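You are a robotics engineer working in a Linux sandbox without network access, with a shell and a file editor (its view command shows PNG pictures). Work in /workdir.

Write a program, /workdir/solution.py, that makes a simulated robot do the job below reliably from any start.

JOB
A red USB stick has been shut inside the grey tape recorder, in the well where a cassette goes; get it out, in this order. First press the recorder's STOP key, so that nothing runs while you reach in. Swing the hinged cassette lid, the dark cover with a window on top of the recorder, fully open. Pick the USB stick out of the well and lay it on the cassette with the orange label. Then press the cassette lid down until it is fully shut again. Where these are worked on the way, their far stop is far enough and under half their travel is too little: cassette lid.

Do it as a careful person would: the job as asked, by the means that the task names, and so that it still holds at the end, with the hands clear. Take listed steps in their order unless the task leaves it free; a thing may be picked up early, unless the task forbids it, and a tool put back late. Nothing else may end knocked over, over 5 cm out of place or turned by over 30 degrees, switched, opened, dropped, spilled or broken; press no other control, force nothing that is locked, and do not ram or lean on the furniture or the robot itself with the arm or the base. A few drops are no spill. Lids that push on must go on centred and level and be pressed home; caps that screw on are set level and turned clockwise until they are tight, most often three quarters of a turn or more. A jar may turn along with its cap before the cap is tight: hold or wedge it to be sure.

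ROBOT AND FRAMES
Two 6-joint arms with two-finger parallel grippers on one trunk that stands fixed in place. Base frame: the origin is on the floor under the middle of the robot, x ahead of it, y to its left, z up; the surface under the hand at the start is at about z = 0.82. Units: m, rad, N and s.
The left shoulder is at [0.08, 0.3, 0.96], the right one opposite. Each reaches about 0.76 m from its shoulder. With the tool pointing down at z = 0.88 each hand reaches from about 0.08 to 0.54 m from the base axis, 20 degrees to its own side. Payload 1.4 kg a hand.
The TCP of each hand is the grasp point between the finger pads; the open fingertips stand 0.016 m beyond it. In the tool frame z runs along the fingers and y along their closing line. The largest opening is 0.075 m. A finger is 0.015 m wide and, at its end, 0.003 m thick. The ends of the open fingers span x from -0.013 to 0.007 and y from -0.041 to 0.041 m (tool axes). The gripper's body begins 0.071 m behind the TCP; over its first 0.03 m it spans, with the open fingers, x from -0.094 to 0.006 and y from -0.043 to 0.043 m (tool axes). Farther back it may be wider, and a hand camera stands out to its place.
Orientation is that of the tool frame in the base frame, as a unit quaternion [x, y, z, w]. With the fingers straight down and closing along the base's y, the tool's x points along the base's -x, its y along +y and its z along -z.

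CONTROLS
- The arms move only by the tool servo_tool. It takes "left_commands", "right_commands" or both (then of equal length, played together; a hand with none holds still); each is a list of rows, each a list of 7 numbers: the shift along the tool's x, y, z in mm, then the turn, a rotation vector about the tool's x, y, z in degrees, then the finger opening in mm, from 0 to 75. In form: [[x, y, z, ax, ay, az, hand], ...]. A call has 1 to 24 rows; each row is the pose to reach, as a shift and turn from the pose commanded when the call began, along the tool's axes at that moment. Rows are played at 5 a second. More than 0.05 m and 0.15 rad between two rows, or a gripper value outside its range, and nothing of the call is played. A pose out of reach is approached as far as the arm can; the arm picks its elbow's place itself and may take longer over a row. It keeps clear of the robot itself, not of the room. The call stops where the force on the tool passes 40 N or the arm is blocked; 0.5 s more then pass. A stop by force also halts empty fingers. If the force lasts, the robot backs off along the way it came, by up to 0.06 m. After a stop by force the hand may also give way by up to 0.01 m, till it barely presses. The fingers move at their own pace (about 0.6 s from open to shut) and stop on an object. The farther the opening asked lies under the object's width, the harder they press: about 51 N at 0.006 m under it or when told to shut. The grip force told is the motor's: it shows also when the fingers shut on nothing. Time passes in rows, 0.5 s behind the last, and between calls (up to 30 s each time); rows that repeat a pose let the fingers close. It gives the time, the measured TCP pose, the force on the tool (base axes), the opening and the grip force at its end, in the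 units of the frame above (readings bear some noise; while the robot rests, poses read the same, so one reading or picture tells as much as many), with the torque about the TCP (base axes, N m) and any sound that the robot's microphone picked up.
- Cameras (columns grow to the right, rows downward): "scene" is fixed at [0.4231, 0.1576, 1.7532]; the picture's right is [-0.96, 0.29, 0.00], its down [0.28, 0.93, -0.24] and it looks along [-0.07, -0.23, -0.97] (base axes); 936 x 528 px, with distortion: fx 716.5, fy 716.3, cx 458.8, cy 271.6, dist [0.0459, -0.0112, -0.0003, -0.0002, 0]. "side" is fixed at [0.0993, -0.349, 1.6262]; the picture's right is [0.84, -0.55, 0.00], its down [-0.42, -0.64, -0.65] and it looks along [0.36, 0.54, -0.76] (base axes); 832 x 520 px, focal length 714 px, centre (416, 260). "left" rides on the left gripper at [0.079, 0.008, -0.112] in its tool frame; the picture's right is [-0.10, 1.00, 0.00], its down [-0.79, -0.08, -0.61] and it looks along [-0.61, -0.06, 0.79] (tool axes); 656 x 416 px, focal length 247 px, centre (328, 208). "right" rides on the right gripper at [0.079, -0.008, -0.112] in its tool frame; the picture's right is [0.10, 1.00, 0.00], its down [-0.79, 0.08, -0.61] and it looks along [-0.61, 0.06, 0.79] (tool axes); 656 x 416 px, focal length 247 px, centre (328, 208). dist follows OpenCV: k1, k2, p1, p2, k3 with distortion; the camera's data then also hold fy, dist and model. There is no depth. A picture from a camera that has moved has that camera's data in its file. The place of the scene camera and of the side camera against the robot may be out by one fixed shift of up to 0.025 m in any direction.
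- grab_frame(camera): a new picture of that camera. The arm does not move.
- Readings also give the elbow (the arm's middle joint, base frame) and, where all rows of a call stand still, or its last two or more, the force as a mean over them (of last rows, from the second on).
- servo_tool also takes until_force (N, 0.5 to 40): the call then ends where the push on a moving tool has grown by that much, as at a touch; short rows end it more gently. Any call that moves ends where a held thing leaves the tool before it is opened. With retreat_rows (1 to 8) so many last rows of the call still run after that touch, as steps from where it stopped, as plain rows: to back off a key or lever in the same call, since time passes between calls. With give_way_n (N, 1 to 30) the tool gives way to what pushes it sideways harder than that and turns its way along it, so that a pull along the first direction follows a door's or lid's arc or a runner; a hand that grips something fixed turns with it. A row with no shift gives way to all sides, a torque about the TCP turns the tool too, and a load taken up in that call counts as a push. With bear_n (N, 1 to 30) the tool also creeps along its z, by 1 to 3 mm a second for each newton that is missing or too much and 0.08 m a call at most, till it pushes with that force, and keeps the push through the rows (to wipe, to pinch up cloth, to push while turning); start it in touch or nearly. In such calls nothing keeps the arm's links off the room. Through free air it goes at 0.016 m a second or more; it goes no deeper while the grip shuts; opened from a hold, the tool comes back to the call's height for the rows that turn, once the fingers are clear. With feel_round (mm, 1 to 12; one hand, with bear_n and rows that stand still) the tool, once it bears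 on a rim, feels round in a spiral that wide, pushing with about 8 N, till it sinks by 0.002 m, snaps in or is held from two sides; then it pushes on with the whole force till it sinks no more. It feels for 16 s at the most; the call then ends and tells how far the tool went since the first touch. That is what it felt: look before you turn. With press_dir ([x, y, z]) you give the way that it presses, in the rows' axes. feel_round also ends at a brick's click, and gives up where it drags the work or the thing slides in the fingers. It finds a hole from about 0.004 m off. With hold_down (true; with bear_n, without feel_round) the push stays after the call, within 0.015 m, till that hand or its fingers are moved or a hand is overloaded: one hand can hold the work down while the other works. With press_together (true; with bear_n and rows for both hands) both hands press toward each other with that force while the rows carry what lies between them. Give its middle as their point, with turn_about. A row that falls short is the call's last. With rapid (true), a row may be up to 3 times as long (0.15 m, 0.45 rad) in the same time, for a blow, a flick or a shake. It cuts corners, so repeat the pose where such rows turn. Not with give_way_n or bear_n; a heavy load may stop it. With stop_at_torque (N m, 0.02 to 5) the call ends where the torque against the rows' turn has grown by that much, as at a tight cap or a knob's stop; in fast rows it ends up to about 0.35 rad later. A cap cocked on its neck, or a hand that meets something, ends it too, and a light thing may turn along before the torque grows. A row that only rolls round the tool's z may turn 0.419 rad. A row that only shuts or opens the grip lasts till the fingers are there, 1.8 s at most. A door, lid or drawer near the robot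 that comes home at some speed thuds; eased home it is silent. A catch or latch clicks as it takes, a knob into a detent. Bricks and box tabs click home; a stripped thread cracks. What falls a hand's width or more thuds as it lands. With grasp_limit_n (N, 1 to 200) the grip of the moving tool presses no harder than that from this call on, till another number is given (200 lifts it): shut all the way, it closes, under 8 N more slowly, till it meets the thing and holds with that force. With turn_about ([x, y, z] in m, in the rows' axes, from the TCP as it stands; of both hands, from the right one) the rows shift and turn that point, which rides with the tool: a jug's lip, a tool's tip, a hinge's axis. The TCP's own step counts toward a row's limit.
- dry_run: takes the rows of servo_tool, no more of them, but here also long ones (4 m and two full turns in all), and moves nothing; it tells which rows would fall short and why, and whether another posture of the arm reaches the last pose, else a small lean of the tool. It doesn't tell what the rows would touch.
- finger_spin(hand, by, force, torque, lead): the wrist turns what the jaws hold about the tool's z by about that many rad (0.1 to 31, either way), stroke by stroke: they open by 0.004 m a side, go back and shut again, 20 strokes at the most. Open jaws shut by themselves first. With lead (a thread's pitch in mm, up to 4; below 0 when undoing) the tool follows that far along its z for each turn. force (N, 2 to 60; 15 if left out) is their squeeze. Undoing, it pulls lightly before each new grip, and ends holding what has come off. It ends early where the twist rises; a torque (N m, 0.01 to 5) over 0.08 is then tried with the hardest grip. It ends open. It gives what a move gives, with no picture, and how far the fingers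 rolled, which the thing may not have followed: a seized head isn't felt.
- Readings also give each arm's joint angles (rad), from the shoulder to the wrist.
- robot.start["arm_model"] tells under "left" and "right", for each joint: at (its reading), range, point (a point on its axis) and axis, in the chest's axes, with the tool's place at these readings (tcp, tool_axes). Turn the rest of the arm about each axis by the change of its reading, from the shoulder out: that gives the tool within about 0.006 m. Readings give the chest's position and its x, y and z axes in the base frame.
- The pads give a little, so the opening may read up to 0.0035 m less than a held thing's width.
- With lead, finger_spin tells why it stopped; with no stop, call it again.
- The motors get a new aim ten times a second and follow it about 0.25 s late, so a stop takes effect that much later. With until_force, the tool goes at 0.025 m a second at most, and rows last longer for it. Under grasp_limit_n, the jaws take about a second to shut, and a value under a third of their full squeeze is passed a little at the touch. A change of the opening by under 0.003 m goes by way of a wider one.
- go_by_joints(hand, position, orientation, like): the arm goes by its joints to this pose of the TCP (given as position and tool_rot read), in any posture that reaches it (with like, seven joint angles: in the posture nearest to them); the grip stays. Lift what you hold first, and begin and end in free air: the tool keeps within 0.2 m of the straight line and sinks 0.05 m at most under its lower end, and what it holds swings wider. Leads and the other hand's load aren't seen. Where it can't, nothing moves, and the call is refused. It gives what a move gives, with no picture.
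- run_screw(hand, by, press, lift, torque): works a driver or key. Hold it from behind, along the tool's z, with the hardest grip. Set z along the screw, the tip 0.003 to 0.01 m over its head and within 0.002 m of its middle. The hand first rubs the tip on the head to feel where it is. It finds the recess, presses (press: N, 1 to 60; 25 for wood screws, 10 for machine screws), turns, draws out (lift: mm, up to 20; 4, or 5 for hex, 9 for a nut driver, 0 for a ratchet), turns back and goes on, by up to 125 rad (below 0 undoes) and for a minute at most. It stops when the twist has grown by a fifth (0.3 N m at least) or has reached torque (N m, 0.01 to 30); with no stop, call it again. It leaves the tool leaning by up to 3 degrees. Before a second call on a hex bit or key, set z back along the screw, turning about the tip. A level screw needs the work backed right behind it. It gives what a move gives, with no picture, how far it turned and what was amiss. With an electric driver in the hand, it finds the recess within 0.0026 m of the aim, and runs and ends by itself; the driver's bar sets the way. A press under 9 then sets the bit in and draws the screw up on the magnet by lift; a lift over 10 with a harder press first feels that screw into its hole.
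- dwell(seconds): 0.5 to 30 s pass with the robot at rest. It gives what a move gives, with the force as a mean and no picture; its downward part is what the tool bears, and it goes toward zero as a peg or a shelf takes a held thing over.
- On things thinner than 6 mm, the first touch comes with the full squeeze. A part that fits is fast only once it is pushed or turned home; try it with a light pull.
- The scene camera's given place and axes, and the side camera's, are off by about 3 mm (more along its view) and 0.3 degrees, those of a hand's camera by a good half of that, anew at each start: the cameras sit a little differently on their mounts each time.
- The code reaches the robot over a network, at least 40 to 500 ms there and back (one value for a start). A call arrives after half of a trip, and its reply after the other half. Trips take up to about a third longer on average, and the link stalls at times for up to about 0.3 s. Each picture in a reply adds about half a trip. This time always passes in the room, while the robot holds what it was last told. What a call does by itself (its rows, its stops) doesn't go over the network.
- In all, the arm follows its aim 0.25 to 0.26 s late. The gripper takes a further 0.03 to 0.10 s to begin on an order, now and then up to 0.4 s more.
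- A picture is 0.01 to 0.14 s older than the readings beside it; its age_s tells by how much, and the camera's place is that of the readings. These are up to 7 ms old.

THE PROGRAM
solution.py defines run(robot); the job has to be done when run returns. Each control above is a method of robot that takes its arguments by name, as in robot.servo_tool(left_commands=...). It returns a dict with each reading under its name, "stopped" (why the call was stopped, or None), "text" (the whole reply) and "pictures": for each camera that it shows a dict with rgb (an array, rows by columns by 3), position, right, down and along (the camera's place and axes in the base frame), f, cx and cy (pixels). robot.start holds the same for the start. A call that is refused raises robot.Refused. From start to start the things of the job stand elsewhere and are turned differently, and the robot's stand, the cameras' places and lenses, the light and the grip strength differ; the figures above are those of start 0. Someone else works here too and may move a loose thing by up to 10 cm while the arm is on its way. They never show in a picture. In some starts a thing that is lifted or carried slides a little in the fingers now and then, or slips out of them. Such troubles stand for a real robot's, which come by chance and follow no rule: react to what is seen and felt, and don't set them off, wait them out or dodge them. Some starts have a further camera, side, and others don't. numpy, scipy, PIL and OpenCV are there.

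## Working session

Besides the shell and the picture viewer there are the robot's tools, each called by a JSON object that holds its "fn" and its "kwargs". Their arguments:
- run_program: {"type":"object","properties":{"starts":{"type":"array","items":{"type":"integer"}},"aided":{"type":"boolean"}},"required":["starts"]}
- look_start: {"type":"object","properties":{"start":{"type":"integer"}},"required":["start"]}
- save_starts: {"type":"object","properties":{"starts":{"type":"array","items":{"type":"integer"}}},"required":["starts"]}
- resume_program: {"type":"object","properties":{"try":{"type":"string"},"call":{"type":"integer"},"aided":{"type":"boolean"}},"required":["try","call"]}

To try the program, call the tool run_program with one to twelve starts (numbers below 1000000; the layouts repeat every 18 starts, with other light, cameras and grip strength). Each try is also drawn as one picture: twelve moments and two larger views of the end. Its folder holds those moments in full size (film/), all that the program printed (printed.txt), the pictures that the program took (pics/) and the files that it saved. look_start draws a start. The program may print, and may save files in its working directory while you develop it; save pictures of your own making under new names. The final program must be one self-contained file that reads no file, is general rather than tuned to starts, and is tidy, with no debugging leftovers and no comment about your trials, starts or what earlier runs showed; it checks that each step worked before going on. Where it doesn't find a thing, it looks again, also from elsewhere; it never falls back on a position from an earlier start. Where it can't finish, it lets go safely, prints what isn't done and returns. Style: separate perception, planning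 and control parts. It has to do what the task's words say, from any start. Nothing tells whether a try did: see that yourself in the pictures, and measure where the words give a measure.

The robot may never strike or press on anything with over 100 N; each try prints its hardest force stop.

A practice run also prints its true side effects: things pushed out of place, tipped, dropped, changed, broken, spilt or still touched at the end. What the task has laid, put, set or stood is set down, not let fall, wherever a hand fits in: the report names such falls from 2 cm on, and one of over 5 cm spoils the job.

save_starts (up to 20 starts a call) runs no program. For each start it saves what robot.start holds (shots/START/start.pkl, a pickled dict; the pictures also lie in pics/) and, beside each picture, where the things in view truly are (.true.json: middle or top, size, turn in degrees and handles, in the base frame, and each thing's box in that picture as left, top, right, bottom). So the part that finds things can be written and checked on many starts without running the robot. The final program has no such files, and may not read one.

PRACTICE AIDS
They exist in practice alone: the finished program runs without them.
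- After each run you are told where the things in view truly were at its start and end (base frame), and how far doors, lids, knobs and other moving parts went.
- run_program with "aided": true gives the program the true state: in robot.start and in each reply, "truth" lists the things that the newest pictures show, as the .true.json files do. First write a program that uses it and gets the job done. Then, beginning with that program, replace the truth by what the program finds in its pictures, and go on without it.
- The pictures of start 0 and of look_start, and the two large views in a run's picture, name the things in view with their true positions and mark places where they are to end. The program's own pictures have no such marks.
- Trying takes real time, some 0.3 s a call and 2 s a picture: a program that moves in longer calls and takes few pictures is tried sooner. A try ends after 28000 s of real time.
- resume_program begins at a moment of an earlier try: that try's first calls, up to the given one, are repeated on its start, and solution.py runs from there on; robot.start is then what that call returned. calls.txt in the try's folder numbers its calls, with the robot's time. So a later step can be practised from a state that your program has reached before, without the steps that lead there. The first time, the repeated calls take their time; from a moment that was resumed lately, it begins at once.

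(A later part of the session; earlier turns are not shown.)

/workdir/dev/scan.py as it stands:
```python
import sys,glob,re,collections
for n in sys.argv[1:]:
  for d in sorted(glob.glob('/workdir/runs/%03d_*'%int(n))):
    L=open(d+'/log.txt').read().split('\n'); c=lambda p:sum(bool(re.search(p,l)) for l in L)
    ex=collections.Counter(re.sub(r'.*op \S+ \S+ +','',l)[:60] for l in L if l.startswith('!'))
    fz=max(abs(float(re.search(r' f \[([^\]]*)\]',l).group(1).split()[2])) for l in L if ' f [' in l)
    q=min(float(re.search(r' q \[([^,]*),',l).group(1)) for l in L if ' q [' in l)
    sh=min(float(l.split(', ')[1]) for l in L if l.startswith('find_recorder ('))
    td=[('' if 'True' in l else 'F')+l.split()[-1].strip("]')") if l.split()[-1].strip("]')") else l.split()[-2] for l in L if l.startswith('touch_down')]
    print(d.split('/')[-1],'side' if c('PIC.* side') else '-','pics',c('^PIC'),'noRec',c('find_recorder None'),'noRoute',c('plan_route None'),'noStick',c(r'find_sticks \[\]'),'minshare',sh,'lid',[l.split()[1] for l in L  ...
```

{"fn": "run_program", "kwargs": {"starts": [108,218,327,438,549,658,767,876,986,1095], "aided": true}}

```text
start 108: the program ran to its end; ended at 204 s after 156 calls; force stops 0; side effects: none; picture: runs/010_start108/film.png
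truly, at the start (base frame, m): tape stop key middle [0.443, 0.063, 0.868], slid to -0.0 (shut 0.0, open 0.002); cassette lid middle [0.541, 0.08, 0.873], turned to -0.0 degrees (shut 0.0, open 105.0); usb stick middle [0.541, 0.085, 0.862], turned -89.0 degrees; orange cassette middle [0.444, -0.076, 0.825], turned 79.0 degrees; tape play key middle [0.443, 0.131, 0.868], slid to -0.0 (shut 0.0, open 0.002); crumpled lyric sheet middle [0.59, 0.255, 0.841], turned -90.0 degrees; tape rewind key middle [0.443, 0.097, 0.868], slid to -0.0 (shut 0.0, open 0.002); headphone plug middle [0.6, -0.468, 0.826], turned -90.0 degrees; tape recorder middle [0.55, 0.08, 0.849], turned -90.0 degrees; tape record key middle [0.443, 0.029, 0.868], slid to -0.0 (shut 0.0, open 0.002); tape volume knob middle [0.482, 0.028, 0.871], turned to 135.0 degrees (shut 0.0, open 270.0); yellow lead plug middle [0.618, -0.12, 0.826], turned -90.0 degrees; metronome middle [0.73, -0.3, 0.833], turned -90.0 degrees; red lead plug middle [0.608, -0.04, 0.826], turned -90.0 degrees; headphone cord middle [0.646, -0.573, 0.823]; crumpled lyric sheet middle [0.77, 0.26, 0.841], turned -20.0 degrees
truly, at the end (base frame, m): tape stop key middle [0.443, 0.063, 0.868], slid to -0.0 (shut 0.0, open 0.002); cassette lid middle [0.541, 0.08, 0.873], turned to -0.0 degrees (shut 0.0, open 105.0); usb stick middle [0.451, -0.088, 0.835], turned -59.0 degrees; orange cassette middle [0.446, -0.078, 0.825], turned 79.0 degrees; tape play key middle [0.443, 0.131, 0.868], slid to -0.0 (shut 0.0, open 0.002); tape rewind key middle [0.443, 0.097, 0.868], slid to -0.0 (shut 0.0, open 0.002); crumpled lyric sheet middle [0.59, 0.255, 0.841], turned -90.0 degrees; tape record key middle [0.443, 0.029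, 0.868], slid to -0.0 (shut 0.0, open 0.002); green-tipped rechargeable cell middle [0.604, -0.342, 0.827], turned -82.0 degrees; headphone plug middle [0.6, -0.468, 0.826], turned -90.0 degrees; green-tipped rechargeable cell middle [0.613, -0.382, 0.827], turned -102.0 degrees; tape volume knob middle [0.482, 0.028, 0.871], turned to 135.0 degrees (shut 0.0, open 270.0); tape recorder middle [0.55, 0.08, 0.849], turned -90.0 degrees; guitar pick middle [0.678, -0.416, 0.821], turned -60.0 degrees; headphone cord middle [0.646, -0.573, 0.823]; tempo knob middle [0.714, -0.316, 0.853], turned to 68.0 degrees (shut 0.0, open 270.0)
truly, parts that move: tape stop key slides from 0 (shut) to 2 (open) mm: -0 at the start, -0 to 2 on the way, -0 at the end; cassette lid turns from 0 (shut) to 105 (open) degrees: -0 at the start, -0 to 105 on the way, -0 at the end; tape play key slides from 0 (shut) to 2 (open) mm: -0 at the start, -0 to -0 on the way, -0 at the end; tape rewind key slides from 0 (shut) to 2 (open) mm: -0 at the start, -0 to -0 on the way, -0 at the end; tape record key slides from 0 (shut) to 2 (open) mm: -0 at the start, -0 to -0 on the way, -0 at the end; tape volume knob turns from 0 (shut) to 270 (open) degrees: 135 at the start, 135 to 135 on the way, 135 at the end; metronome start key slides from 0 (shut) to 2 (open) mm: -0 at the start, -0 to -0 on the way, -0 at the end; tempo knob turns from 0 (shut) to 270 (open) degrees: 68 at the start, 68 to 68 on the way, 68 at the end
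Done: find the things
Done: press STOP
Done: open the lid
Done: lay the stick on the cassette
Done: shut the lid
Done: see that the stick is still in place

start 218: the program ran to its end; ended at 121 s after 105 calls; force stops 0; side effects: none; picture: runs/010_start218/film.png
truly, at the start (base frame, m): tape stop key middle [0.393, 0.113, 0.868], slid to -0.0 (shut 0.0, open 0.002); cassette lid middle [0.491, 0.13, 0.873], turned to -0.0 degrees (shut 0.0, open 105.0); usb stick middle [0.491, 0.135, 0.862], turned -89.0 degrees; orange cassette middle [0.468, -0.1, 0.825], turned -52.0 degrees; tape play key middle [0.393, 0.181, 0.868], slid to -0.0 (shut 0.0, open 0.002); crumpled lyric sheet middle [0.54, 0.305, 0.841], turned -90.0 degrees; tape rewind key middle [0.393, 0.147, 0.868], slid to -0.0 (shut 0.0, open 0.002); green-tipped rechargeable cell middle [0.554, -0.292, 0.827], turned -82.0 degrees; green-tipped rechargeable cell middle [0.563, -0.332, 0.827], turned -102.0 degrees; tape recorder middle [0.5, 0.13, 0.849], turned -90.0 degrees; tape record key middle [0.393, 0.079, 0.868], slid to -0.0 (shut 0.0, open 0.002); tape volume knob middle [0.432, 0.078, 0.871], turned to 135.0 degrees (shut 0.0, open 270.0); tempo knob middle [0.664, -0.266, 0.853], turned to 68.0 degrees (shut 0.0, open 270.0); metronome start key middle [0.66, -0.229, 0.847], slid to -0.0 (shut 0.0, open 0.002); metronome middle [0.68, -0.25, 0.833], turned -90.0 degrees; yellow lead plug middle [0.568, -0.07, 0.826], turned -90.0 degrees
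truly, at the end (base frame, m): tape stop key middle [0.393, 0.113, 0.868], slid to -0.0 (shut 0.0, open 0.002); cassette lid middle [0.491, 0.13, 0.873], turned to -0.0 degrees (shut 0.0, open 105.0); usb stick middle [0.47, -0.102, 0.835], turned -44.0 degrees; orange cassette middle [0.468, -0.1, 0.825], turned -52.0 degrees; tape play key middle [0.393, 0.181, 0.868], slid to -0.0 (shut 0.0, open 0.002); tape rewind key middle [0.393, 0.147, 0.868], slid to -0.0 (shut 0.0, open 0.002); crumpled lyric sheet middle [0.54, 0.305, 0.841], turned -90.0 degrees; tape record key middle [0.393, 0.079, 0.868], slid to -0.0 (shut 0.0, open 0.002); headphone plug middle [0.55, -0.418, 0.826], turned -90.0 degrees; tape volume knob middle [0.432, 0.078, 0.871], turned to 135.0 degrees (shut 0.0, open 270.0); tape recorder middle [0.5, 0.13, 0.849], turned -90.0 degrees; green-tipped rechargeable cell middle [0.563, -0.332, 0.827], turned -102.0 degrees; green-tipped rechargeable cell middle [0.554, -0.292, 0.827], turned -82.0 degrees; headphone cord middle [0.596, -0.523, 0.823]; guitar pick middle [0.628, -0.366, 0.821], turned -60.0 degrees; tempo knob middle [0.664, -0.266, 0.853], turned to 68.0 degrees (shut 0.0, open 270.0)
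truly, parts that move: tape stop key slides from 0 (shut) to 2 (open) mm: -0 at the start, -0 to 2 on the way, -0 at the end; cassette lid turns from 0 (shut) to 105 (open) degrees: -0 at the start, -0 to 105 on the way, -0 at the end; tape play key slides from 0 (shut) to 2 (open) mm: -0 at the start, -0 to -0 on the way, -0 at the end; tape rewind key slides from 0 (shut) to 2 (open) mm: -0 at the start, -0 to -0 on the way, -0 at the end; tape record key slides from 0 (shut) to 2 (open) mm: -0 at the start, -0 to -0 on the way, -0 at the end; tape volume knob turns from 0 (shut) to 270 (open) degrees: 135 at the start, 135 to 135 on the way, 135 at the end; tempo knob turns from 0 (shut) to 270 (open) degrees: 68 at the start, 68 to 68 on the way, 68 at the end; metronome start key slides from 0 (shut) to 2 (open) mm: -0 at the start, -0 to -0 on the way, -0 at the end
Done: find the things
Done: press STOP
Done: open the lid
Done: lay the stick on the cassette
Done: shut the lid
Done: see that the stick is still in place

start 327: the program ran to its end; ended at 119 s after 111 calls; force stops 0; side effects: none; picture: runs/010_start327/film.png
truly, at the start (base frame, m): tape stop key middle [0.393, 0.113, 0.868], slid to -0.0 (shut 0.0, open 0.002); cassette lid middle [0.491, 0.13, 0.873], turned to -0.0 degrees (shut 0.0, open 105.0); usb stick middle [0.491, 0.135, 0.862], turned -89.0 degrees; orange cassette middle [0.323, -0.086, 0.825], turned -62.0 degrees; tape play key middle [0.393, 0.181, 0.868], slid to -0.0 (shut 0.0, open 0.002); crumpled lyric sheet middle [0.54, 0.305, 0.841], turned -90.0 degrees; tape rewind key middle [0.393, 0.147, 0.868], slid to -0.0 (shut 0.0, open 0.002); green-tipped rechargeable cell middle [0.554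, -0.292, 0.827], turned -82.0 degrees; green-tipped rechargeable cell middle [0.563, -0.332, 0.827], turned -102.0 degrees; tape recorder middle [0.5, 0.13, 0.849], turned -90.0 degrees; tape record key middle [0.393, 0.079, 0.868], slid to -0.0 (shut 0.0, open 0.002); tape volume knob middle [0.432, 0.078, 0.871], turned to 135.0 degrees (shut 0.0, open 270.0); tempo knob middle [0.664, -0.266, 0.853], turned to 68.0 degrees (shut 0.0, open 270.0); metronome start key middle [0.66, -0.229, 0.847], slid to -0.0 (shut 0.0, open 0.002); metronome middle [0.68, -0.25, 0.833], turned -90.0 degrees; yellow lead plug middle [0.568, -0.07, 0.826], turned -90.0 degrees
truly, at the end (base frame, m): tape stop key middle [0.393, 0.113, 0.868], slid to -0.0 (shut 0.0, open 0.002); cassette lid middle [0.491, 0.13, 0.873], turned to -0.0 degrees (shut 0.0, open 105.0); usb stick middle [0.319, -0.08, 0.835], turned -55.0 degrees; orange cassette middle [0.323, -0.086, 0.825], turned -62.0 degrees; tape play key middle [0.393, 0.181, 0.868], slid to -0.0 (shut 0.0, open 0.002); tape rewind key middle [0.393, 0.147, 0.868], slid to -0.0 (shut 0.0, open 0.002); crumpled lyric sheet middle [0.54, 0.305, 0.841], turned -90.0 degrees; tape record key middle [0.393, 0.079, 0.868], slid to -0.0 (shut 0.0, open 0.002); headphone plug middle [0.55, -0.418, 0.826], turned -90.0 degrees; tape volume knob middle [0.432, 0.078, 0.871], turned to 135.0 degrees (shut 0.0, open 270.0); tape recorder middle [0.5, 0.13, 0.849], turned -90.0 degrees; green-tipped rechargeable cell middle [0.563, -0.332, 0.827], turned -102.0 degrees; green-tipped rechargeable cell middle [0.554, -0.292, 0.827], turned -82.0 degrees; headphone cord middle [0.596, -0.523, 0.823]; guitar pick middle [0.628, -0.366,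 0.821], turned -60.0 degrees; tempo knob middle [0.664, -0.266, 0.853], turned to 68.0 degrees (shut 0.0, open 270.0)
truly, parts that move: tape stop key slides from 0 (shut) to 2 (open) mm: -0 at the start, -0 to 2 on the way, -0 at the end; cassette lid turns from 0 (shut) to 105 (open) degrees: -0 at the start, -0 to 105 on the way, -0 at the end; tape play key slides from 0 (shut) to 2 (open) mm: -0 at the start, -0 to -0 on the way, -0 at the end; tape rewind key slides from 0 (shut) to 2 (open) mm: -0 at the start, -0 to -0 on the way, -0 at the end; tape record key slides from 0 (shut) to 2 (open) mm: -0 at the start, -0 to -0 on the way, -0 at the end; tape volume knob turns from 0 (shut) to 270 (open) degrees: 135 at the start, 135 to 135 on the way, 135 at the end; tempo knob turns from 0 (shut) to 270 (open) degrees: 68 at the start, 68 to 68 on the way, 68 at the end; metronome start key slides from 0 (shut) to 2 (open) mm: -0 at the start, -0 to -0 on the way, -0 at the end
Done: find the things
Done: press STOP
Done: open the lid
Done: lay the stick on the cassette
Done: shut the lid
Done: see that the stick is still in place

start 438: the program ran to its end; ended at 121 s after 103 calls; force stops 0; side effects: none; picture: runs/010_start438/film.png
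truly, at the start (base frame, m): tape stop key middle [0.443, 0.063, 0.868], slid to -0.0 (shut 0.0, open 0.002); cassette lid middle [0.541, 0.08, 0.873], turned to -0.0 degrees (shut 0.0, open 105.0); usb stick middle [0.541, 0.085, 0.862], turned -89.0 degrees; orange cassette middle [0.339, -0.105, 0.825], turned 115.0 degrees; tape play key middle [0.443, 0.131, 0.868], slid to -0.0 (shut 0.0, open 0.002); crumpled lyric sheet middle [0.59, 0.255, 0.841], turned -90.0 degrees; tape rewind key middle [0.443, 0.097, 0.868], slid to -0.0 (shut 0.0, open 0.002); green-tipped rechargeable cell middle [0.604, -0.342, 0.827], turned -82.0 degrees; tape recorder middle [0.55, 0.08, 0.849], turned -90.0 degrees; tape record key middle [0.443, 0.029, 0.868], slid to -0.0 (shut 0.0, open 0.002); tape volume knob middle [0.482, 0.028, 0.871], turned to 135.0 degrees (shut 0.0, open 270.0); yellow lead plug middle [0.618, -0.12, 0.826], turned -90.0 degrees; metronome start key middle [0.71, -0.279, 0.847], slid to -0.0 (shut 0.0, open 0.002); tempo knob middle [0.714, -0.316, 0.853], turned to 68.0 degrees (shut 0.0, open 270.0); metronome middle [0.73, -0.3, 0.833], turned -90.0 degrees; red lead plug middle [0.608, -0.04, 0.826], turned -90.0 degrees
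truly, at the end (base frame, m): tape stop key middle [0.443, 0.063, 0.868], slid to -0.0 (shut 0.0, open 0.002); cassette lid middle [0.541, 0.08, 0.873], turned to -0.0 degrees (shut 0.0, open 105.0); usb stick middle [0.341, -0.108, 0.835], turned -58.0 degrees; orange cassette middle [0.339, -0.105, 0.825], turned 115.0 degrees; tape play key middle [0.443, 0.131, 0.868], slid to -0.0 (shut 0.0, open 0.002); tape rewind key middle [0.443, 0.097, 0.868], slid to -0.0 (shut 0.0, open 0.002); crumpled lyric sheet middle [0.59, 0.255, 0.841], turned -90.0 degrees; tape record key middle [0.443, 0.029, 0.868], slid to -0.0 (shut 0.0, open 0.002); headphone plug middle [0.6, -0.468, 0.826], turned -90.0 degrees; green-tipped rechargeable cell middle [0.604, -0.342, 0.827], turned -82.0 degrees; green-tipped rechargeable cell middle [0.613, -0.382, 0.827], turned -102.0 degrees; tape volume knob middle [0.482, 0.028, 0.871], turned to 135.0 degrees (shut 0.0, open 270.0); tape recorder middle [0.55, 0.08, 0.849], turned -90.0 degrees; guitar pick middle [0.678, -0.416, 0.821], turned -60.0 degrees; headphone cord middle [0.646, -0.573, 0.823]; tempo knob middle [0.714, -0.316, 0.853], turned to 68.0 degrees (shut 0.0, open 270.0)
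truly, parts that move: tape stop key slides from 0 (shut) to 2 (open) mm: -0 at the start, -0 to 2 on the way, -0 at the end; cassette lid turns from 0 (shut) to 105 (open) degrees: -0 at the start, -0 to 105 on the way, -0 at the end; tape play key slides from 0 (shut) to 2 (open) mm: -0 at the start, -0 to -0 on the way, -0 at the end; tape rewind key slides from 0 (shut) to 2 (open) mm: -0 at the start, -0 to -0 on the way, -0 at the end; tape record key slides from 0 (shut) to 2 (open) mm: -0 at the start, -0 to -0 on the way, -0 at the end; tape volume knob turns from 0 (shut) to 270 (open) degrees: 135 at the start, 135 to 135 on the way, 135 at the end; metronome start key slides from 0 (shut) to 2 (open) mm: -0 at the start, -0 to -0 on the way, -0 at the end; tempo knob turns from 0 (shut) to 270 (open) degrees: 68 at the start, 68 to 68 on the way, 68 at the end
Done: find the things
Done: press STOP
Done: open the lid
Done: lay the stick on the cassette
Done: shut the lid
Done: see that the stick is still in place

start 549: the program ran to its end; ended at 128 s after 111 calls; force stops 0; side effects: none; picture: runs/010_start549/film.png
truly, at the start (base frame, m): tape stop key middle [0.443, 0.163, 0.868], slid to -0.0 (shut 0.0, open 0.002); cassette lid middle [0.541, 0.18, 0.873], turned to -0.0 degrees (shut 0.0, open 105.0); usb stick middle [0.541, 0.185, 0.862], turned -89.0 degrees; orange cassette middle [0.508, -0.075, 0.825], turned 141.0 degrees; tape play key middle [0.443, 0.231, 0.868], slid to -0.0 (shut 0.0, open 0.002); tape rewind key middle [0.443, 0.197, 0.868], slid to -0.0 (shut 0.0, open 0.002); tape record key middle [0.443, 0.129, 0.868], slid to -0.0 (shut 0.0, open 0.002); tape volume knob middle [0.482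, 0.128, 0.871], turned to 135.0 degrees (shut 0.0, open 270.0); tape recorder middle [0.55, 0.18, 0.849], turned -90.0 degrees; crumpled lyric sheet middle [0.59, 0.355, 0.841], turned -90.0 degrees; headphone plug middle [0.6, -0.368, 0.826], turned -90.0 degrees; green-tipped rechargeable cell middle [0.604, -0.242, 0.827], turned -82.0 degrees; green-tipped rechargeable cell middle [0.613, -0.282, 0.827], turned -102.0 degrees; guitar pick middle [0.678, -0.316, 0.821], turned -60.0 degrees; headphone cord middle [0.646, -0.473, 0.823]; red lead plug middle [0.608, 0.06, 0.826], turned -90.0 degrees
truly, at the end (base frame, m): tape stop key middle [0.443, 0.163, 0.868], slid to -0.0 (shut 0.0, open 0.002); cassette lid middle [0.541, 0.18, 0.873], turned to -0.0 degrees (shut 0.0, open 105.0); usb stick middle [0.506, -0.074, 0.835], turned -38.0 degrees; orange cassette middle [0.509, -0.076, 0.825], turned 141.0 degrees; tape play key middle [0.443, 0.231, 0.868], slid to -0.0 (shut 0.0, open 0.002); tape rewind key middle [0.443, 0.197, 0.868], slid to -0.0 (shut 0.0, open 0.002); tape record key middle [0.443, 0.129, 0.868], slid to -0.0 (shut 0.0, open 0.002); tape volume knob middle [0.482, 0.128, 0.871], turned to 135.0 degrees (shut 0.0, open 270.0); tape recorder middle [0.55, 0.18, 0.849], turned -90.0 degrees; crumpled lyric sheet middle [0.59, 0.355, 0.841], turned -90.0 degrees; headphone plug middle [0.6, -0.368, 0.826], turned -90.0 degrees; green-tipped rechargeable cell middle [0.613, -0.282, 0.827], turned -102.0 degrees; green-tipped rechargeable cell middle [0.604, -0.242, 0.827], turned -82.0 degrees; headphone cord middle [0.646, -0.473, 0.823]; guitar pick middle [0.678, -0.316, 0.821], turned -60.0 degrees; red lead plug middle [0.608,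 0.06, 0.826], turned -90.0 degrees
truly, parts that move: tape stop key slides from 0 (shut) to 2 (open) mm: -0 at the start, -0 to 2 on the way, -0 at the end; cassette lid turns from 0 (shut) to 105 (open) degrees: -0 at the start, -0 to 105 on the way, -0 at the end; tape play key slides from 0 (shut) to 2 (open) mm: -0 at the start, -0 to -0 on the way, -0 at the end; tape rewind key slides from 0 (shut) to 2 (open) mm: -0 at the start, -0 to -0 on the way, -0 at the end; tape record key slides from 0 (shut) to 2 (open) mm: -0 at the start, -0 to -0 on the way, -0 at the end; tape volume knob turns from 0 (shut) to 270 (open) degrees: 135 at the start, 135 to 135 on the way, 135 at the end; tempo knob turns from 0 (shut) to 270 (open) degrees: 68 at the start, 68 to 68 on the way, 68 at the end; metronome start key slides from 0 (shut) to 2 (open) mm: -0 at the start, -0 to -0 on the way, -0 at the end
Done: find the things
Done: press STOP
Done: open the lid
Done: lay the stick on the cassette
Done: shut the lid
Done: see that the stick is still in place

start 658: the program ran to its end; ended at 137 s after 103 calls; force stops 0; side effects: none; picture: runs/010_start658/film.png
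truly, at the start (base frame, m): tape stop key middle [0.443, 0.163, 0.868], slid to -0.0 (shut 0.0, open 0.002); cassette lid middle [0.541, 0.18, 0.873], turned to -0.0 degrees (shut 0.0, open 105.0); usb stick middle [0.541, 0.185, 0.862], turned -89.0 degrees; orange cassette middle [0.35, -0.08, 0.825], turned -117.0 degrees; tape play key middle [0.443, 0.231, 0.868], slid to -0.0 (shut 0.0, open 0.002); tape rewind key middle [0.443, 0.197, 0.868], slid to -0.0 (shut 0.0, open 0.002); tape record key middle [0.443, 0.129, 0.868], slid to -0.0 (shut 0.0, open 0.002); tape volume knob middle [0.482, 0.128, 0.871], turned to 135.0 degrees (shut 0.0, open 270.0); tape recorder middle [0.55, 0.18, 0.849], turned -90.0 degrees; crumpled lyric sheet middle [0.59, 0.355, 0.841], turned -90.0 degrees; headphone plug middle [0.6, -0.368, 0.826], turned -90.0 degrees; green-tipped rechargeable cell middle [0.604, -0.242, 0.827], turned -82.0 degrees; green-tipped rechargeable cell middle [0.613, -0.282, 0.827], turned -102.0 degrees; guitar pick middle [0.678, -0.316, 0.821], turned -60.0 degrees; headphone cord middle [0.646, -0.473, 0.823]; red lead plug middle [0.608, 0.06, 0.826], turned -90.0 degrees
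truly, at the end (base frame, m): tape stop key middle [0.443, 0.163, 0.868], slid to -0.0 (shut 0.0, open 0.002); cassette lid middle [0.542, 0.18, 0.873], turned to -0.0 degrees (shut 0.0, open 105.0); usb stick middle [0.351, -0.081, 0.835], turned -113.0 degrees; orange cassette middle [0.348, -0.079, 0.825], turned -117.0 degrees; tape play key middle [0.443, 0.231, 0.868], slid to -0.0 (shut 0.0, open 0.002); tape rewind key middle [0.443, 0.197, 0.868], slid to -0.0 (shut 0.0, open 0.002); tape record key middle [0.443, 0.129, 0.868], slid to -0.0 (shut 0.0, open 0.002); tape volume knob middle [0.482, 0.128, 0.871], turned to 135.0 degrees (shut 0.0, open 270.0); tape recorder middle [0.55, 0.18, 0.849], turned -90.0 degrees; crumpled lyric sheet middle [0.59, 0.355, 0.841], turned -90.0 degrees; headphone plug middle [0.6, -0.368, 0.826], turned -90.0 degrees; green-tipped rechargeable cell middle [0.613, -0.282, 0.827], turned -102.0 degrees; green-tipped rechargeable cell middle [0.604, -0.242, 0.827], turned -82.0 degrees; headphone cord middle [0.646, -0.473, 0.823]; guitar pick middle [0.678, -0.316, 0.821], turned -60.0 degrees; red lead plug middle [0.608, 0.06, 0.826], turned -90.0 degrees
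truly, parts that move: tape stop key slides from 0 (shut) to 2 (open) mm: -0 at the start, -0 to 2 on the way, -0 at the end; cassette lid turns from 0 (shut) to 105 (open) degrees: -0 at the start, -0 to 105 on the way, -0 at the end; tape play key slides from 0 (shut) to 2 (open) mm: -0 at the start, -0 to -0 on the way, -0 at the end; tape rewind key slides from 0 (shut) to 2 (open) mm: -0 at the start, -0 to -0 on the way, -0 at the end; tape record key slides from 0 (shut) to 2 (open) mm: -0 at the start, -0 to -0 on the way, -0 at the end; tape volume knob turns from 0 (shut) to 270 (open) degrees: 135 at the start, 135 to 135 on the way, 135 at the end; tempo knob turns from 0 (shut) to 270 (open) degrees: 68 at the start, 68 to 68 on the way, 68 at the end; metronome start key slides from 0 (shut) to 2 (open) mm: -0 at the start, -0 to -0 on the way, -0 at the end
Done: find the things
Done: press STOP
Done: open the lid
Done: lay the stick on the cassette
Done: shut the lid
Done: see that the stick is still in place

start 767: the program ran to its end; ended at 121 s after 116 calls; force stops 0; side effects: none; picture: runs/010_start767/film.png
truly, at the start (base frame, m): tape stop key middle [0.443, 0.163, 0.868], slid to -0.0 (shut 0.0, open 0.002); cassette lid middle [0.541, 0.18, 0.873], turned to -0.0 degrees (shut 0.0, open 105.0); usb stick middle [0.541, 0.185, 0.862], turned -89.0 degrees; orange cassette middle [0.38, 0.001, 0.825], turned 130.0 degrees; tape play key middle [0.443, 0.231, 0.868], slid to -0.0 (shut 0.0, open 0.002); tape rewind key middle [0.443, 0.197, 0.868], slid to -0.0 (shut 0.0, open 0.002); tape record key middle [0.443, 0.129, 0.868], slid to -0.0 (shut 0.0, open 0.002); tape volume knob middle [0.482, 0.128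, 0.871], turned to 135.0 degrees (shut 0.0, open 270.0); tape recorder middle [0.55, 0.18, 0.849], turned -90.0 degrees; crumpled lyric sheet middle [0.59, 0.355, 0.841], turned -90.0 degrees; headphone plug middle [0.6, -0.368, 0.826], turned -90.0 degrees; green-tipped rechargeable cell middle [0.604, -0.242, 0.827], turned -82.0 degrees; green-tipped rechargeable cell middle [0.613, -0.282, 0.827], turned -102.0 degrees; guitar pick middle [0.678, -0.316, 0.821], turned -60.0 degrees; headphone cord middle [0.646, -0.473, 0.823]; red lead plug middle [0.608, 0.06, 0.826], turned -90.0 degrees
truly, at the end (base frame, m): tape stop key middle [0.443, 0.163, 0.868], slid to -0.0 (shut 0.0, open 0.002); cassette lid middle [0.541, 0.18, 0.873], turned to -0.0 degrees (shut 0.0, open 105.0); usb stick middle [0.376, 0.007, 0.835], turned -43.0 degrees; orange cassette middle [0.38, 0.001, 0.825], turned 129.0 degrees; tape play key middle [0.443, 0.231, 0.868], slid to -0.0 (shut 0.0, open 0.002); tape rewind key middle [0.443, 0.197, 0.868], slid to -0.0 (shut 0.0, open 0.002); tape record key middle [0.443, 0.129, 0.868], slid to -0.0 (shut 0.0, open 0.002); tape volume knob middle [0.482, 0.128, 0.871], turned to 135.0 degrees (shut 0.0, open 270.0); tape recorder middle [0.55, 0.18, 0.849], turned -90.0 degrees; crumpled lyric sheet middle [0.59, 0.355, 0.841], turned -90.0 degrees; headphone plug middle [0.6, -0.368, 0.826], turned -90.0 degrees; green-tipped rechargeable cell middle [0.613, -0.282, 0.827], turned -102.0 degrees; green-tipped rechargeable cell middle [0.604, -0.242, 0.827], turned -82.0 degrees; headphone cord middle [0.646, -0.473, 0.823]; guitar pick middle [0.678, -0.316, 0.821], turned -60.0 degrees; red lead plug middle [0.608, 0.06, 0.826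], turned -90.0 degrees
truly, parts that move: tape stop key slides from 0 (shut) to 2 (open) mm: -0 at the start, -0 to 2 on the way, -0 at the end; cassette lid turns from 0 (shut) to 105 (open) degrees: -0 at the start, -0 to 105 on the way, -0 at the end; tape play key slides from 0 (shut) to 2 (open) mm: -0 at the start, -0 to -0 on the way, -0 at the end; tape rewind key slides from 0 (shut) to 2 (open) mm: -0 at the start, -0 to -0 on the way, -0 at the end; tape record key slides from 0 (shut) to 2 (open) mm: -0 at the start, -0 to -0 on the way, -0 at the end; tape volume knob turns from 0 (shut) to 270 (open) degrees: 135 at the start, 135 to 135 on the way, 135 at the end; tempo knob turns from 0 (shut) to 270 (open) degrees: 68 at the start, 68 to 68 on the way, 68 at the end
Done: find the things
Done: press STOP
Done: open the lid
Done: lay the stick on the cassette
Done: shut the lid
Done: see that the stick is still in place

start 876: the program ran to its end; ended at 154 s after 109 calls; force stops 0; side effects: none; picture: runs/010_start876/film.png
truly, at the start (base frame, m): tape stop key middle [0.443, 0.113, 0.868], slid to -0.0 (shut 0.0, open 0.002); cassette lid middle [0.541, 0.13, 0.873], turned to -0.0 degrees (shut 0.0, open 105.0); usb stick middle [0.541, 0.135, 0.862], turned -89.0 degrees; orange cassette middle [0.453, -0.054, 0.825], turned -139.0 degrees; tape play key middle [0.443, 0.181, 0.868], slid to -0.0 (shut 0.0, open 0.002); tape rewind key middle [0.443, 0.147, 0.868], slid to -0.0 (shut 0.0, open 0.002); crumpled lyric sheet middle [0.59, 0.305, 0.841], turned -90.0 degrees; green-tipped rechargeable cell middle [0.604, -0.292, 0.827], turned -82.0 degrees; green-tipped rechargeable cell middle [0.613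, -0.332, 0.827], turned -102.0 degrees; tape record key middle [0.443, 0.079, 0.868], slid to -0.0 (shut 0.0, open 0.002); tape recorder middle [0.55, 0.13, 0.849], turned -90.0 degrees; tape volume knob middle [0.482, 0.078, 0.871], turned to 135.0 degrees (shut 0.0, open 270.0); headphone plug middle [0.6, -0.418, 0.826], turned -90.0 degrees; guitar pick middle [0.678, -0.366, 0.821], turned -60.0 degrees; tempo knob middle [0.714, -0.266, 0.853], turned to 68.0 degrees (shut 0.0, open 270.0); metronome start key middle [0.71, -0.229, 0.847], slid to -0.0 (shut 0.0, open 0.002)
truly, at the end (base frame, m): tape stop key middle [0.443, 0.113, 0.868], slid to -0.0 (shut 0.0, open 0.002); cassette lid middle [0.542, 0.13, 0.873], turned to -0.0 degrees (shut 0.0, open 105.0); usb stick middle [0.447, -0.057, 0.835], turned 19.0 degrees; orange cassette middle [0.453, -0.054, 0.825], turned -139.0 degrees; tape play key middle [0.443, 0.181, 0.868], slid to -0.0 (shut 0.0, open 0.002); tape rewind key middle [0.443, 0.147, 0.868], slid to -0.0 (shut 0.0, open 0.002); tape record key middle [0.443, 0.079, 0.868], slid to -0.0 (shut 0.0, open 0.002); tape volume knob middle [0.482, 0.078, 0.871], turned to 135.0 degrees (shut 0.0, open 270.0); crumpled lyric sheet middle [0.59, 0.305, 0.841], turned -90.0 degrees; headphone plug middle [0.6, -0.418, 0.826], turned -90.0 degrees; tape recorder middle [0.55, 0.13, 0.849], turned -90.0 degrees; green-tipped rechargeable cell middle [0.613, -0.332, 0.827], turned -102.0 degrees; green-tipped rechargeable cell middle [0.604, -0.292, 0.827], turned -82.0 degrees; headphone cord middle [0.646, -0.523, 0.823]; guitar pick middle [0.678, -0.366, 0.821], turned -60.0 degrees; tempo knob middle [0.714, -0.266, 0.853], turned to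 68.0 degrees (shut 0.0, open 270.0)
truly, parts that move: tape stop key slides from 0 (shut) to 2 (open) mm: -0 at the start, -0 to 2 on the way, -0 at the end; cassette lid turns from 0 (shut) to 105 (open) degrees: -0 at the start, -0 to 105 on the way, -0 at the end; tape play key slides from 0 (shut) to 2 (open) mm: -0 at the start, -0 to -0 on the way, -0 at the end; tape rewind key slides from 0 (shut) to 2 (open) mm: -0 at the start, -0 to -0 on the way, -0 at the end; tape record key slides from 0 (shut) to 2 (open) mm: -0 at the start, -0 to -0 on the way, -0 at the end; tape volume knob turns from 0 (shut) to 270 (open) degrees: 135 at the start, 135 to 135 on the way, 135 at the end; tempo knob turns from 0 (shut) to 270 (open) degrees: 68 at the start, 68 to 68 on the way, 68 at the end; metronome start key slides from 0 (shut) to 2 (open) mm: -0 at the start, -0 to -0 on the way, -0 at the end
Done: find the things
Done: press STOP
Done: open the lid
Done: lay the stick on the cassette
Done: shut the lid
Done: see that the stick is still in place

start 986: the program ran to its end; ended at 137 s after 115 calls; force stops 0; side effects: none; picture: runs/010_start986/film.png
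truly, at the start (base frame, m): tape stop key middle [0.443, 0.063, 0.868], slid to -0.0 (shut 0.0, open 0.002); cassette lid middle [0.541, 0.08, 0.873], turned to -0.0 degrees (shut 0.0, open 105.0); usb stick middle [0.541, 0.085, 0.862], turned -89.0 degrees; orange cassette middle [0.354, -0.148, 0.825], turned -25.0 degrees; tape play key middle [0.443, 0.131, 0.868], slid to -0.0 (shut 0.0, open 0.002); crumpled lyric sheet middle [0.59, 0.255, 0.841], turned -90.0 degrees; tape rewind key middle [0.443, 0.097, 0.868], slid to -0.0 (shut 0.0, open 0.002); green-tipped rechargeable cell middle [0.604, -0.342, 0.827], turned -82.0 degrees; green-tipped rechargeable cell middle [0.613, -0.382, 0.827], turned -102.0 degrees; headphone plug middle [0.6, -0.468, 0.826], turned -90.0 degrees; tape recorder middle [0.55, 0.08, 0.849], turned -90.0 degrees; tape record key middle [0.443, 0.029, 0.868], slid to -0.0 (shut 0.0, open 0.002); tape volume knob middle [0.482, 0.028, 0.871], turned to 135.0 degrees (shut 0.0, open 270.0); yellow lead plug middle [0.618, -0.12, 0.826], turned -90.0 degrees; guitar pick middle [0.678, -0.416, 0.821], turned -60.0 degrees; metronome start key middle [0.71, -0.279, 0.847], slid to -0.0 (shut 0.0, open 0.002)
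truly, at the end (base frame, m): tape stop key middle [0.443, 0.063, 0.868], slid to -0.0 (shut 0.0, open 0.002); cassette lid middle [0.541, 0.08, 0.873], turned to -0.0 degrees (shut 0.0, open 105.0); usb stick middle [0.348, -0.146, 0.835], turned -28.0 degrees; orange cassette middle [0.354, -0.148, 0.825], turned -25.0 degrees; tape play key middle [0.443, 0.131, 0.868], slid to -0.0 (shut 0.0, open 0.002); tape rewind key middle [0.443, 0.097, 0.868], slid to -0.0 (shut 0.0, open 0.002); crumpled lyric sheet middle [0.59, 0.255, 0.841], turned -90.0 degrees; headphone plug middle [0.6, -0.468, 0.826], turned -90.0 degrees; green-tipped rechargeable cell middle [0.604, -0.342, 0.827], turned -82.0 degrees; tape record key middle [0.443, 0.029, 0.868], slid to -0.0 (shut 0.0, open 0.002); green-tipped rechargeable cell middle [0.613, -0.382, 0.827], turned -102.0 degrees; tape volume knob middle [0.482, 0.028, 0.871], turned to 135.0 degrees (shut 0.0, open 270.0); tape recorder middle [0.55, 0.08, 0.849], turned -90.0 degrees; guitar pick middle [0.678, -0.416, 0.821], turned -60.0 degrees; headphone cord middle [0.646, -0.573, 0.823]; tempo knob middle [0.714, -0.316, 0.853], turned to 68.0 degrees (shut 0.0, open 270.0)
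truly, parts that move: tape stop key slides from 0 (shut) to 2 (open) mm: -0 at the start, -0 to 2 on the way, -0 at the end; cassette lid turns from 0 (shut) to 105 (open) degrees: -0 at the start, -0 to 105 on the way, -0 at the end; tape play key slides from 0 (shut) to 2 (open) mm: -0 at the start, -0 to -0 on the way, -0 at the end; tape rewind key slides from 0 (shut) to 2 (open) mm: -0 at the start, -0 to -0 on the way, -0 at the end; tape record key slides from 0 (shut) to 2 (open) mm: -0 at the start, -0 to -0 on the way, -0 at the end; tape volume knob turns from 0 (shut) to 270 (open) degrees: 135 at the start, 135 to 135 on the way, 135 at the end; metronome start key slides from 0 (shut) to 2 (open) mm: -0 at the start, -0 to -0 on the way, -0 at the end; tempo knob turns from 0 (shut) to 270 (open) degrees: 68 at the start, 68 to 68 on the way, 68 at the end
Done: find the things
Done: press STOP
Done: open the lid
Done: lay the stick on the cassette
Done: shut the lid
Done: see that the stick is still in place

start 1095: the program ran to its end; ended at 141 s after 105 calls; force stops 0; side effects: none; picture: runs/010_start1095/film.png
truly, at the start (base frame, m): tape stop key middle [0.393, 0.063, 0.868], slid to -0.0 (shut 0.0, open 0.002); cassette lid middle [0.491, 0.08, 0.873], turned to -0.0 degrees (shut 0.0, open 105.0); usb stick middle [0.491, 0.085, 0.862], turned -89.0 degrees; orange cassette middle [0.348, -0.178, 0.825], turned 76.0 degrees; crumpled lyric sheet middle [0.54, 0.255, 0.841], turned -90.0 degrees; green-tipped rechargeable cell middle [0.554, -0.342, 0.827], turned -82.0 degrees; tape play key middle [0.393, 0.131, 0.868], slid to -0.0 (shut 0.0, open 0.002); tape rewind key middle [0.393, 0.097, 0.868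], slid to -0.0 (shut 0.0, open 0.002); headphone plug middle [0.55, -0.468, 0.826], turned -90.0 degrees; tape recorder middle [0.5, 0.08, 0.849], turned -90.0 degrees; yellow lead plug middle [0.568, -0.12, 0.826], turned -90.0 degrees; metronome start key middle [0.66, -0.279, 0.847], slid to -0.0 (shut 0.0, open 0.002); guitar pick middle [0.628, -0.416, 0.821], turned -60.0 degrees; tempo knob middle [0.664, -0.316, 0.853], turned to 68.0 degrees (shut 0.0, open 270.0); tape record key middle [0.393, 0.029, 0.868], slid to -0.0 (shut 0.0, open 0.002); tape volume knob middle [0.432, 0.028, 0.871], turned to 135.0 degrees (shut 0.0, open 270.0)
truly, at the end (base frame, m): tape stop key middle [0.393, 0.063, 0.868], slid to -0.0 (shut 0.0, open 0.002); cassette lid middle [0.492, 0.08, 0.873], turned to -0.0 degrees (shut 0.0, open 105.0); usb stick middle [0.35, -0.179, 0.835], turned -90.0 degrees; orange cassette middle [0.348, -0.178, 0.825], turned 75.0 degrees; tape play key middle [0.393, 0.131, 0.868], slid to -0.0 (shut 0.0, open 0.002); tape rewind key middle [0.393, 0.097, 0.868], slid to -0.0 (shut 0.0, open 0.002); crumpled lyric sheet middle [0.54, 0.255, 0.841], turned -90.0 degrees; headphone plug middle [0.55, -0.468, 0.826], turned -90.0 degrees; green-tipped rechargeable cell middle [0.554, -0.342, 0.827], turned -82.0 degrees; green-tipped rechargeable cell middle [0.563, -0.382, 0.827], turned -102.0 degrees; tape record key middle [0.393, 0.029, 0.868], slid to -0.0 (shut 0.0, open 0.002); tape volume knob middle [0.432, 0.028, 0.871], turned to 135.0 degrees (shut 0.0, open 270.0); tape recorder middle [0.5, 0.08, 0.849], turned -90.0 degrees; guitar pick middle [0.628, -0.416, 0.821], turned -60.0 degrees; headphone cord middle [0.596, -0.573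, 0.823]; tempo knob middle [0.664, -0.316, 0.853], turned to 68.0 degrees (shut 0.0, open 270.0)
truly, parts that move: tape stop key slides from 0 (shut) to 2 (open) mm: -0 at the start, -0 to 2 on the way, -0 at the end; cassette lid turns from 0 (shut) to 105 (open) degrees: -0 at the start, -0 to 105 on the way, -0 at the end; tape play key slides from 0 (shut) to 2 (open) mm: -0 at the start, -0 to -0 on the way, -0 at the end; tape rewind key slides from 0 (shut) to 2 (open) mm: -0 at the start, -0 to -0 on the way, -0 at the end; metronome start key slides from 0 (shut) to 2 (open) mm: -0 at the start, -0 to -0 on the way, -0 at the end; tempo knob turns from 0 (shut) to 270 (open) degrees: 68 at the start, 68 to 68 on the way, 68 at the end; tape record key slides from 0 (shut) to 2 (open) mm: -0 at the start, -0 to -0 on the way, -0 at the end; tape volume knob turns from 0 (shut) to 270 (open) degrees: 135 at the start, 135 to 135 on the way, 135 at the end
Done: find the things
Done: press STOP
Done: open the lid
Done: lay the stick on the cassette
Done: shut the lid
Done: see that the stick is still in place
```

```bash
cd /workdir && python3 dev/scan.py 10
```

```text
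010_start108 side pics 21 noRec 0 noRoute 3 noStick 0 minshare 0.57 lid ['0.0', '46.0', '105.0', '105.0', '0.0'] push 1 fz 7.8 q 0.61 td -0.9 -0.1 4.5 -0.2 1.4 0.3 {"['heard: click']": 1, "['heard: thud']": 1}
010_start1095 side pics 18 noRec 1 noRoute 0 noStick 0 minshare 0.68 lid ['0.0', '45.5', '93.5', '105.0', '0.0'] push 1 fz 9.1 q 0.83 td -0.9 -0.3 4.8 1.2 {"['heard: click']": 1, "['heard: thud']": 1}
010_start218 side pics 16 noRec 1 noRoute 0 noStick 0 minshare 0.7 lid ['0.0', '45.0', '94.5', '105.0', '0.0'] push 1 fz 6.5 q 0.84 td -1.9 -0.7 2. -0. {"['heard: click']": 1, "['heard: thud']": 1}
010_start327 side pics 16 noRec 1 noRoute 0 noStick 0 minshare 0.66 lid ['0.0', '46.5', '105.0', '104.5', '0.0'] push 1 fz 7.2 q 1.1 td -0.9 0.5 5.6 0.9 {"['heard: click']": 1, "['heard: thud']": 1}
010_start438 side pics 16 noRec 1 noRoute 0 noStick 0 minshare 0.58 lid ['0.0', '44.0', '105.0', '94.0', '0.0'] push 1 fz 8.2 q 0.9 td -1.1 0.1 5.1 2.5 {"['heard: click']": 1, "['heard: thud']": 1}
010_start549 side pics 16 noRec 1 noRoute 0 noStick 0 minshare 0.64 lid ['0.0', '44.0', '105.0', '105.0', '0.0'] push 1 fz 7.2 q 0.77 td -0.9 0.1 4.9 0.5 {"['heard: click']": 1, "['heard: thud']": 1}
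010_start658 side pics 17 noRec 1 noRoute 0 noStick 0 minshare 0.7 lid ['0.0', '46.0', '105.0', '105.0', '0.0'] push 1 fz 6.6 q 0.96 td -1.1 0.1 3. 1.9 {"['heard: click']": 1}
010_start767 side pics 16 noRec 0 noRoute 0 noStick 0 minshare 0.71 lid ['0.0', '45.0', '94.5', '105.0', '0.0'] push 1 fz 7.8 q 0.95 td -1.8 0.9 4.4 1.6 {"['heard: click']": 1}
010_start876 side pics 16 noRec 0 noRoute 0 noStick 0 minshare 0.66 lid ['0.0', '46.0', '105.0', '104.5', '0.0'] push 1 fz 8.0 q 0.63 td -1.2 -0.5 0.4 -0.8 {"['heard: click']": 1}
010_start986 side pics 16 noRec 0 noRoute 0 noStick 0 minshare 0.69 lid ['0.0', '46.5', '105.0', '104.5', '0.0'] push 1 fz 7.0 q 0.6 td -1.9 -1. 3. -1. {"['heard: click']": 1, "['heard: thud']": 1}
```

```bash
cd /workdir && awk '/Done: open the lid/,/Done: lay/' runs/010_start108/log.txt | grep -v '^settle' | awk '!/^  [lr] [0-9.]+ 1 /' | cut -c1-165 | sed -n '11,80p'
```

```text
plan_route 1
  l 69.6 14 [542.   83.5 912.3] lag [-0.3 -1.1  4.9] f [ 3.2 -1.2  0.4] q [0.64, 1.31] op 33.1 0.1  
PIC 10 left 105.0 ('usb', [0.541, 0.085, 0.862], -89.0, 0) ('tap', [0.55, 0.08, 0.849], -90.0, 0) ('ora', [0.444, -0.076, 0.825], 79.0, 0)
find_recorder ('[551.9  81.2 866.5] 0', 0.74, 364)
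anchor ('[550.1  80.7 865. ] -0', -2.7, '[-0.6  1.4 -0.4]')
find_cassette None
find_sticks ['[540.1  93.4 857.3] 94']
plan_grasp ('[540.8  83.4 857.3]', 'tilt 30', 'head -87', 'lean 2')
plan_route 1
  l 71.9 2 [539.4  85.1 877. ] lag [-1.2  1.7 -5.3] f [15.  -4.   2.7] q [0.9, 1.09] op 33.1 0.1  
PIC 11 left 105.0 ('usb', [0.541, 0.085, 0.862], -89.0, 0) ('tap', [0.55, 0.08, 0.849], -90.0, 0) ('ora', [0.444, -0.076, 0.825], 79.0, 0)
find_recorder ('[549.8  79.1 865.9] 0', 0.63, 355)
anchor ('[549.6  79.  865. ] -0', -3.5, '[-0.5  1.7 -0.7]')
find_cassette None
find_sticks ['[ 743.9 -298.5  820. ] 79', '[539.5  91.4 857.3] 93']
plan_grasp ('[540.   81.4 857.3]', 'tilt 30', 'head -89', 'lean 2')
touch_down (True, '[-0.2 -0.3 -0.1]')
set_grip 17.1
  l 95.0 6 [540.2  80.3 895.1] lag [ 0.4 -0.1 -0.1] f [-10.5   4.   -3. ] q [0.84, 1.14] op 17.1 24.7  
plan_lay ('[444.7 -75.6 829.5]', 'tilt 30', 'head -104', 'lean 0')
plan_route None
plan_route None
plan_route None
plan_relay ('[538.3 -71.  820. ]', 'tilt 40', 'head 0', 'lean 0')
plan_route 1
  l 106.0 13 [538.  -71.  861.7] lag [-0.3  0.2  3.7] f [-10.3  11.2  -1.8] q [0.77, 0.75] op 17.1 25.0  
PIC 12 left 105.0 ('usb', [0.536, -0.069, 0.864], 0.0, 12) ('tap', [0.55, 0.08, 0.849], -90.0, 0) ('ora', [0.444, -0.076, 0.825], 79.0, 0)
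find_recorder ('[548.5  75.5 865.9] 0', 0.68, 236)
anchor ('[550.   75.4 865. ] -0', -6.2, '[-0.1 -0.5 -1.1]')
  l 107.8 2 [538.7 -72.4 849. ] lag [ 0.2 -1.3  6.9] f [-3.3  2.4 -0.2] q [0.7, 0.8] op 17.1 24.5  
  l 109.0 2 [537.7 -71.7 836.7] lag [-0.6 -1.6  6.6] f [ 5.  -5.8  0.7] q [0.75, 0.76] op 17.1 24.6  
touch_down (True, '[0.5 0.1 4.5]')
set_grip 28.1
  l 121.3 6 [537.5 -70.4 858. ] lag [-1.3  0.6 -4.9] f [-7.6  8.2 -2. ] q [0.66, 0.85] op 28.1 0.1  
PIC 13 left 105.0 ('usb', [0.534, -0.07, 0.824], 1.0, 0) ('tap', [0.55, 0.08, 0.849], -90.0, 0) ('ora', [0.444, -0.076, 0.825], 79.0, 0)
find_recorder ('[550.3  76.8 865.5] -0', 0.69, 248)
anchor ('[550.4  76.8 865. ] -0', -6.5, '[-0.1 -0.5 -1.1]')
find_cassette None
find_sticks ['[524.  -70.8 820. ] 180']
plan_lay ('[444.7 -75.6 829.5]', 'tilt 30', 'head -89', 'lean 0')
plan_lay ('[444.7 -75.6 829.5]', 'tilt 30', 'head 75', 'lean 0')
plan_grasp ('[524.  -70.8 820. ]', 'tilt 37', 'head 1', 'lean -2')
plan_grasp ('[524.  -70.8 820. ]', 'tilt 37', 'head 1', 'lean -2')
plan_route 1
  l 124.7 2 [523.6 -70.9 870.8] lag [-0.7 -0.2 -6.7] f [-1.9  1.7 -1.2] q [0.62, 0.95] op 31.9 0.0  
PIC 14 left 105.0 ('usb', [0.534, -0.07, 0.824], 1.0, 0) ('tap', [0.55, 0.08, 0.849], -90.0, 0) ('ora', [0.444, -0.076, 0.825], 79.0, 0)
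find_recorder ('[551.1  77.5 865.3] -1', 0.74, 291)
anchor ('[550.3  77.6 865. ] -0', -6.2, '[-0.4 -0.6 -0.8]')
find_cassette ('[444.  -77.6 830.9] 78', 0.7, 114)
find_sticks ['[525.9 -70.8 820. ] 180']
plan_grasp ('[525.9 -70.8 820. ]', 'tilt 37', 'head 1', 'lean -2')
plan_route 1
  l 126.7 2 [526.1 -73.3 852.7] lag [-0.  -2.4  7.6] f [ 3.3 -3.6  1.9] q [0.7, 0.85] op 31.9 0.0  
PIC 15 left 105.0 ('usb', [0.534, -0.07, 0.824], 1.0, 0) ('tap', [0.55, 0.08, 0.849], -90.0, 0) ('ora', [0.444, -0.076, 0.825], 79.0, 0)
find_recorder ('[550.3  77.6 864. ] 0', 0.68, 258)
anchor ('[551.1  77.5 865. ] -0', -5.5, '[-0.3 -0.7 -1.1]')
find_cassette ('[444.4 -76.7 829.8] 78', 0.68, 167)
find_sticks ['[524.4 -70.7 820. ] 179']
plan_grasp ('[524.4 -70.7 820. ]', 'tilt 37', 'head 0', 'lean -2')
touch_down (True, '[ 0.7 -0.7 -0.2]')
set_grip 17.1
  l 147.6 6 [525.4 -69.1 853.3] lag [-0.1  0.9 -4.3] f [-4.2  3.8 -1.9] q [0.73, 0.85] op 17.1 21.7  
plan_lay ('[444.7 -76.8 829.5]', 'tilt 38', 'head -59', 'lean 0')
plan_route 1
  l 150.3 9 [443.3 -75.4 858.6] lag [-1.2  1.2 -8.8] f [-3.5  2.  -1.8] q [1.41, 0.45] op 17.1 22.3  
PIC 16 left 105.0 ('usb', [0.447, -0.083, 0.864], -58.0, 2) ('tap', [0.55, 0.08, 0.849], -90.0, 0) ('ora', [0.444, -0.076, 0.825], 79.0, 0)
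find_cassette ('[445.4 -78.2 829. ] 79', 0.74, 321)
anchor ('[444.1 -78.9 829.5] 79', -5.0, '[-1.2  1.  -1.1]')
  l 152.2 3 [444.5 -77.9 852.2] lag [0.5 1.  0.7] f [ 1.4 -0.3  0. ] q [1.44, 0.39] op 17.1 22.4  
  l 153.3 2 [444.4 -79.1 849.7] lag [0.7 0.7 5.1] f [1.3 0.  1.4] q [1.46, 0.37] op 17.1 21.4  
```

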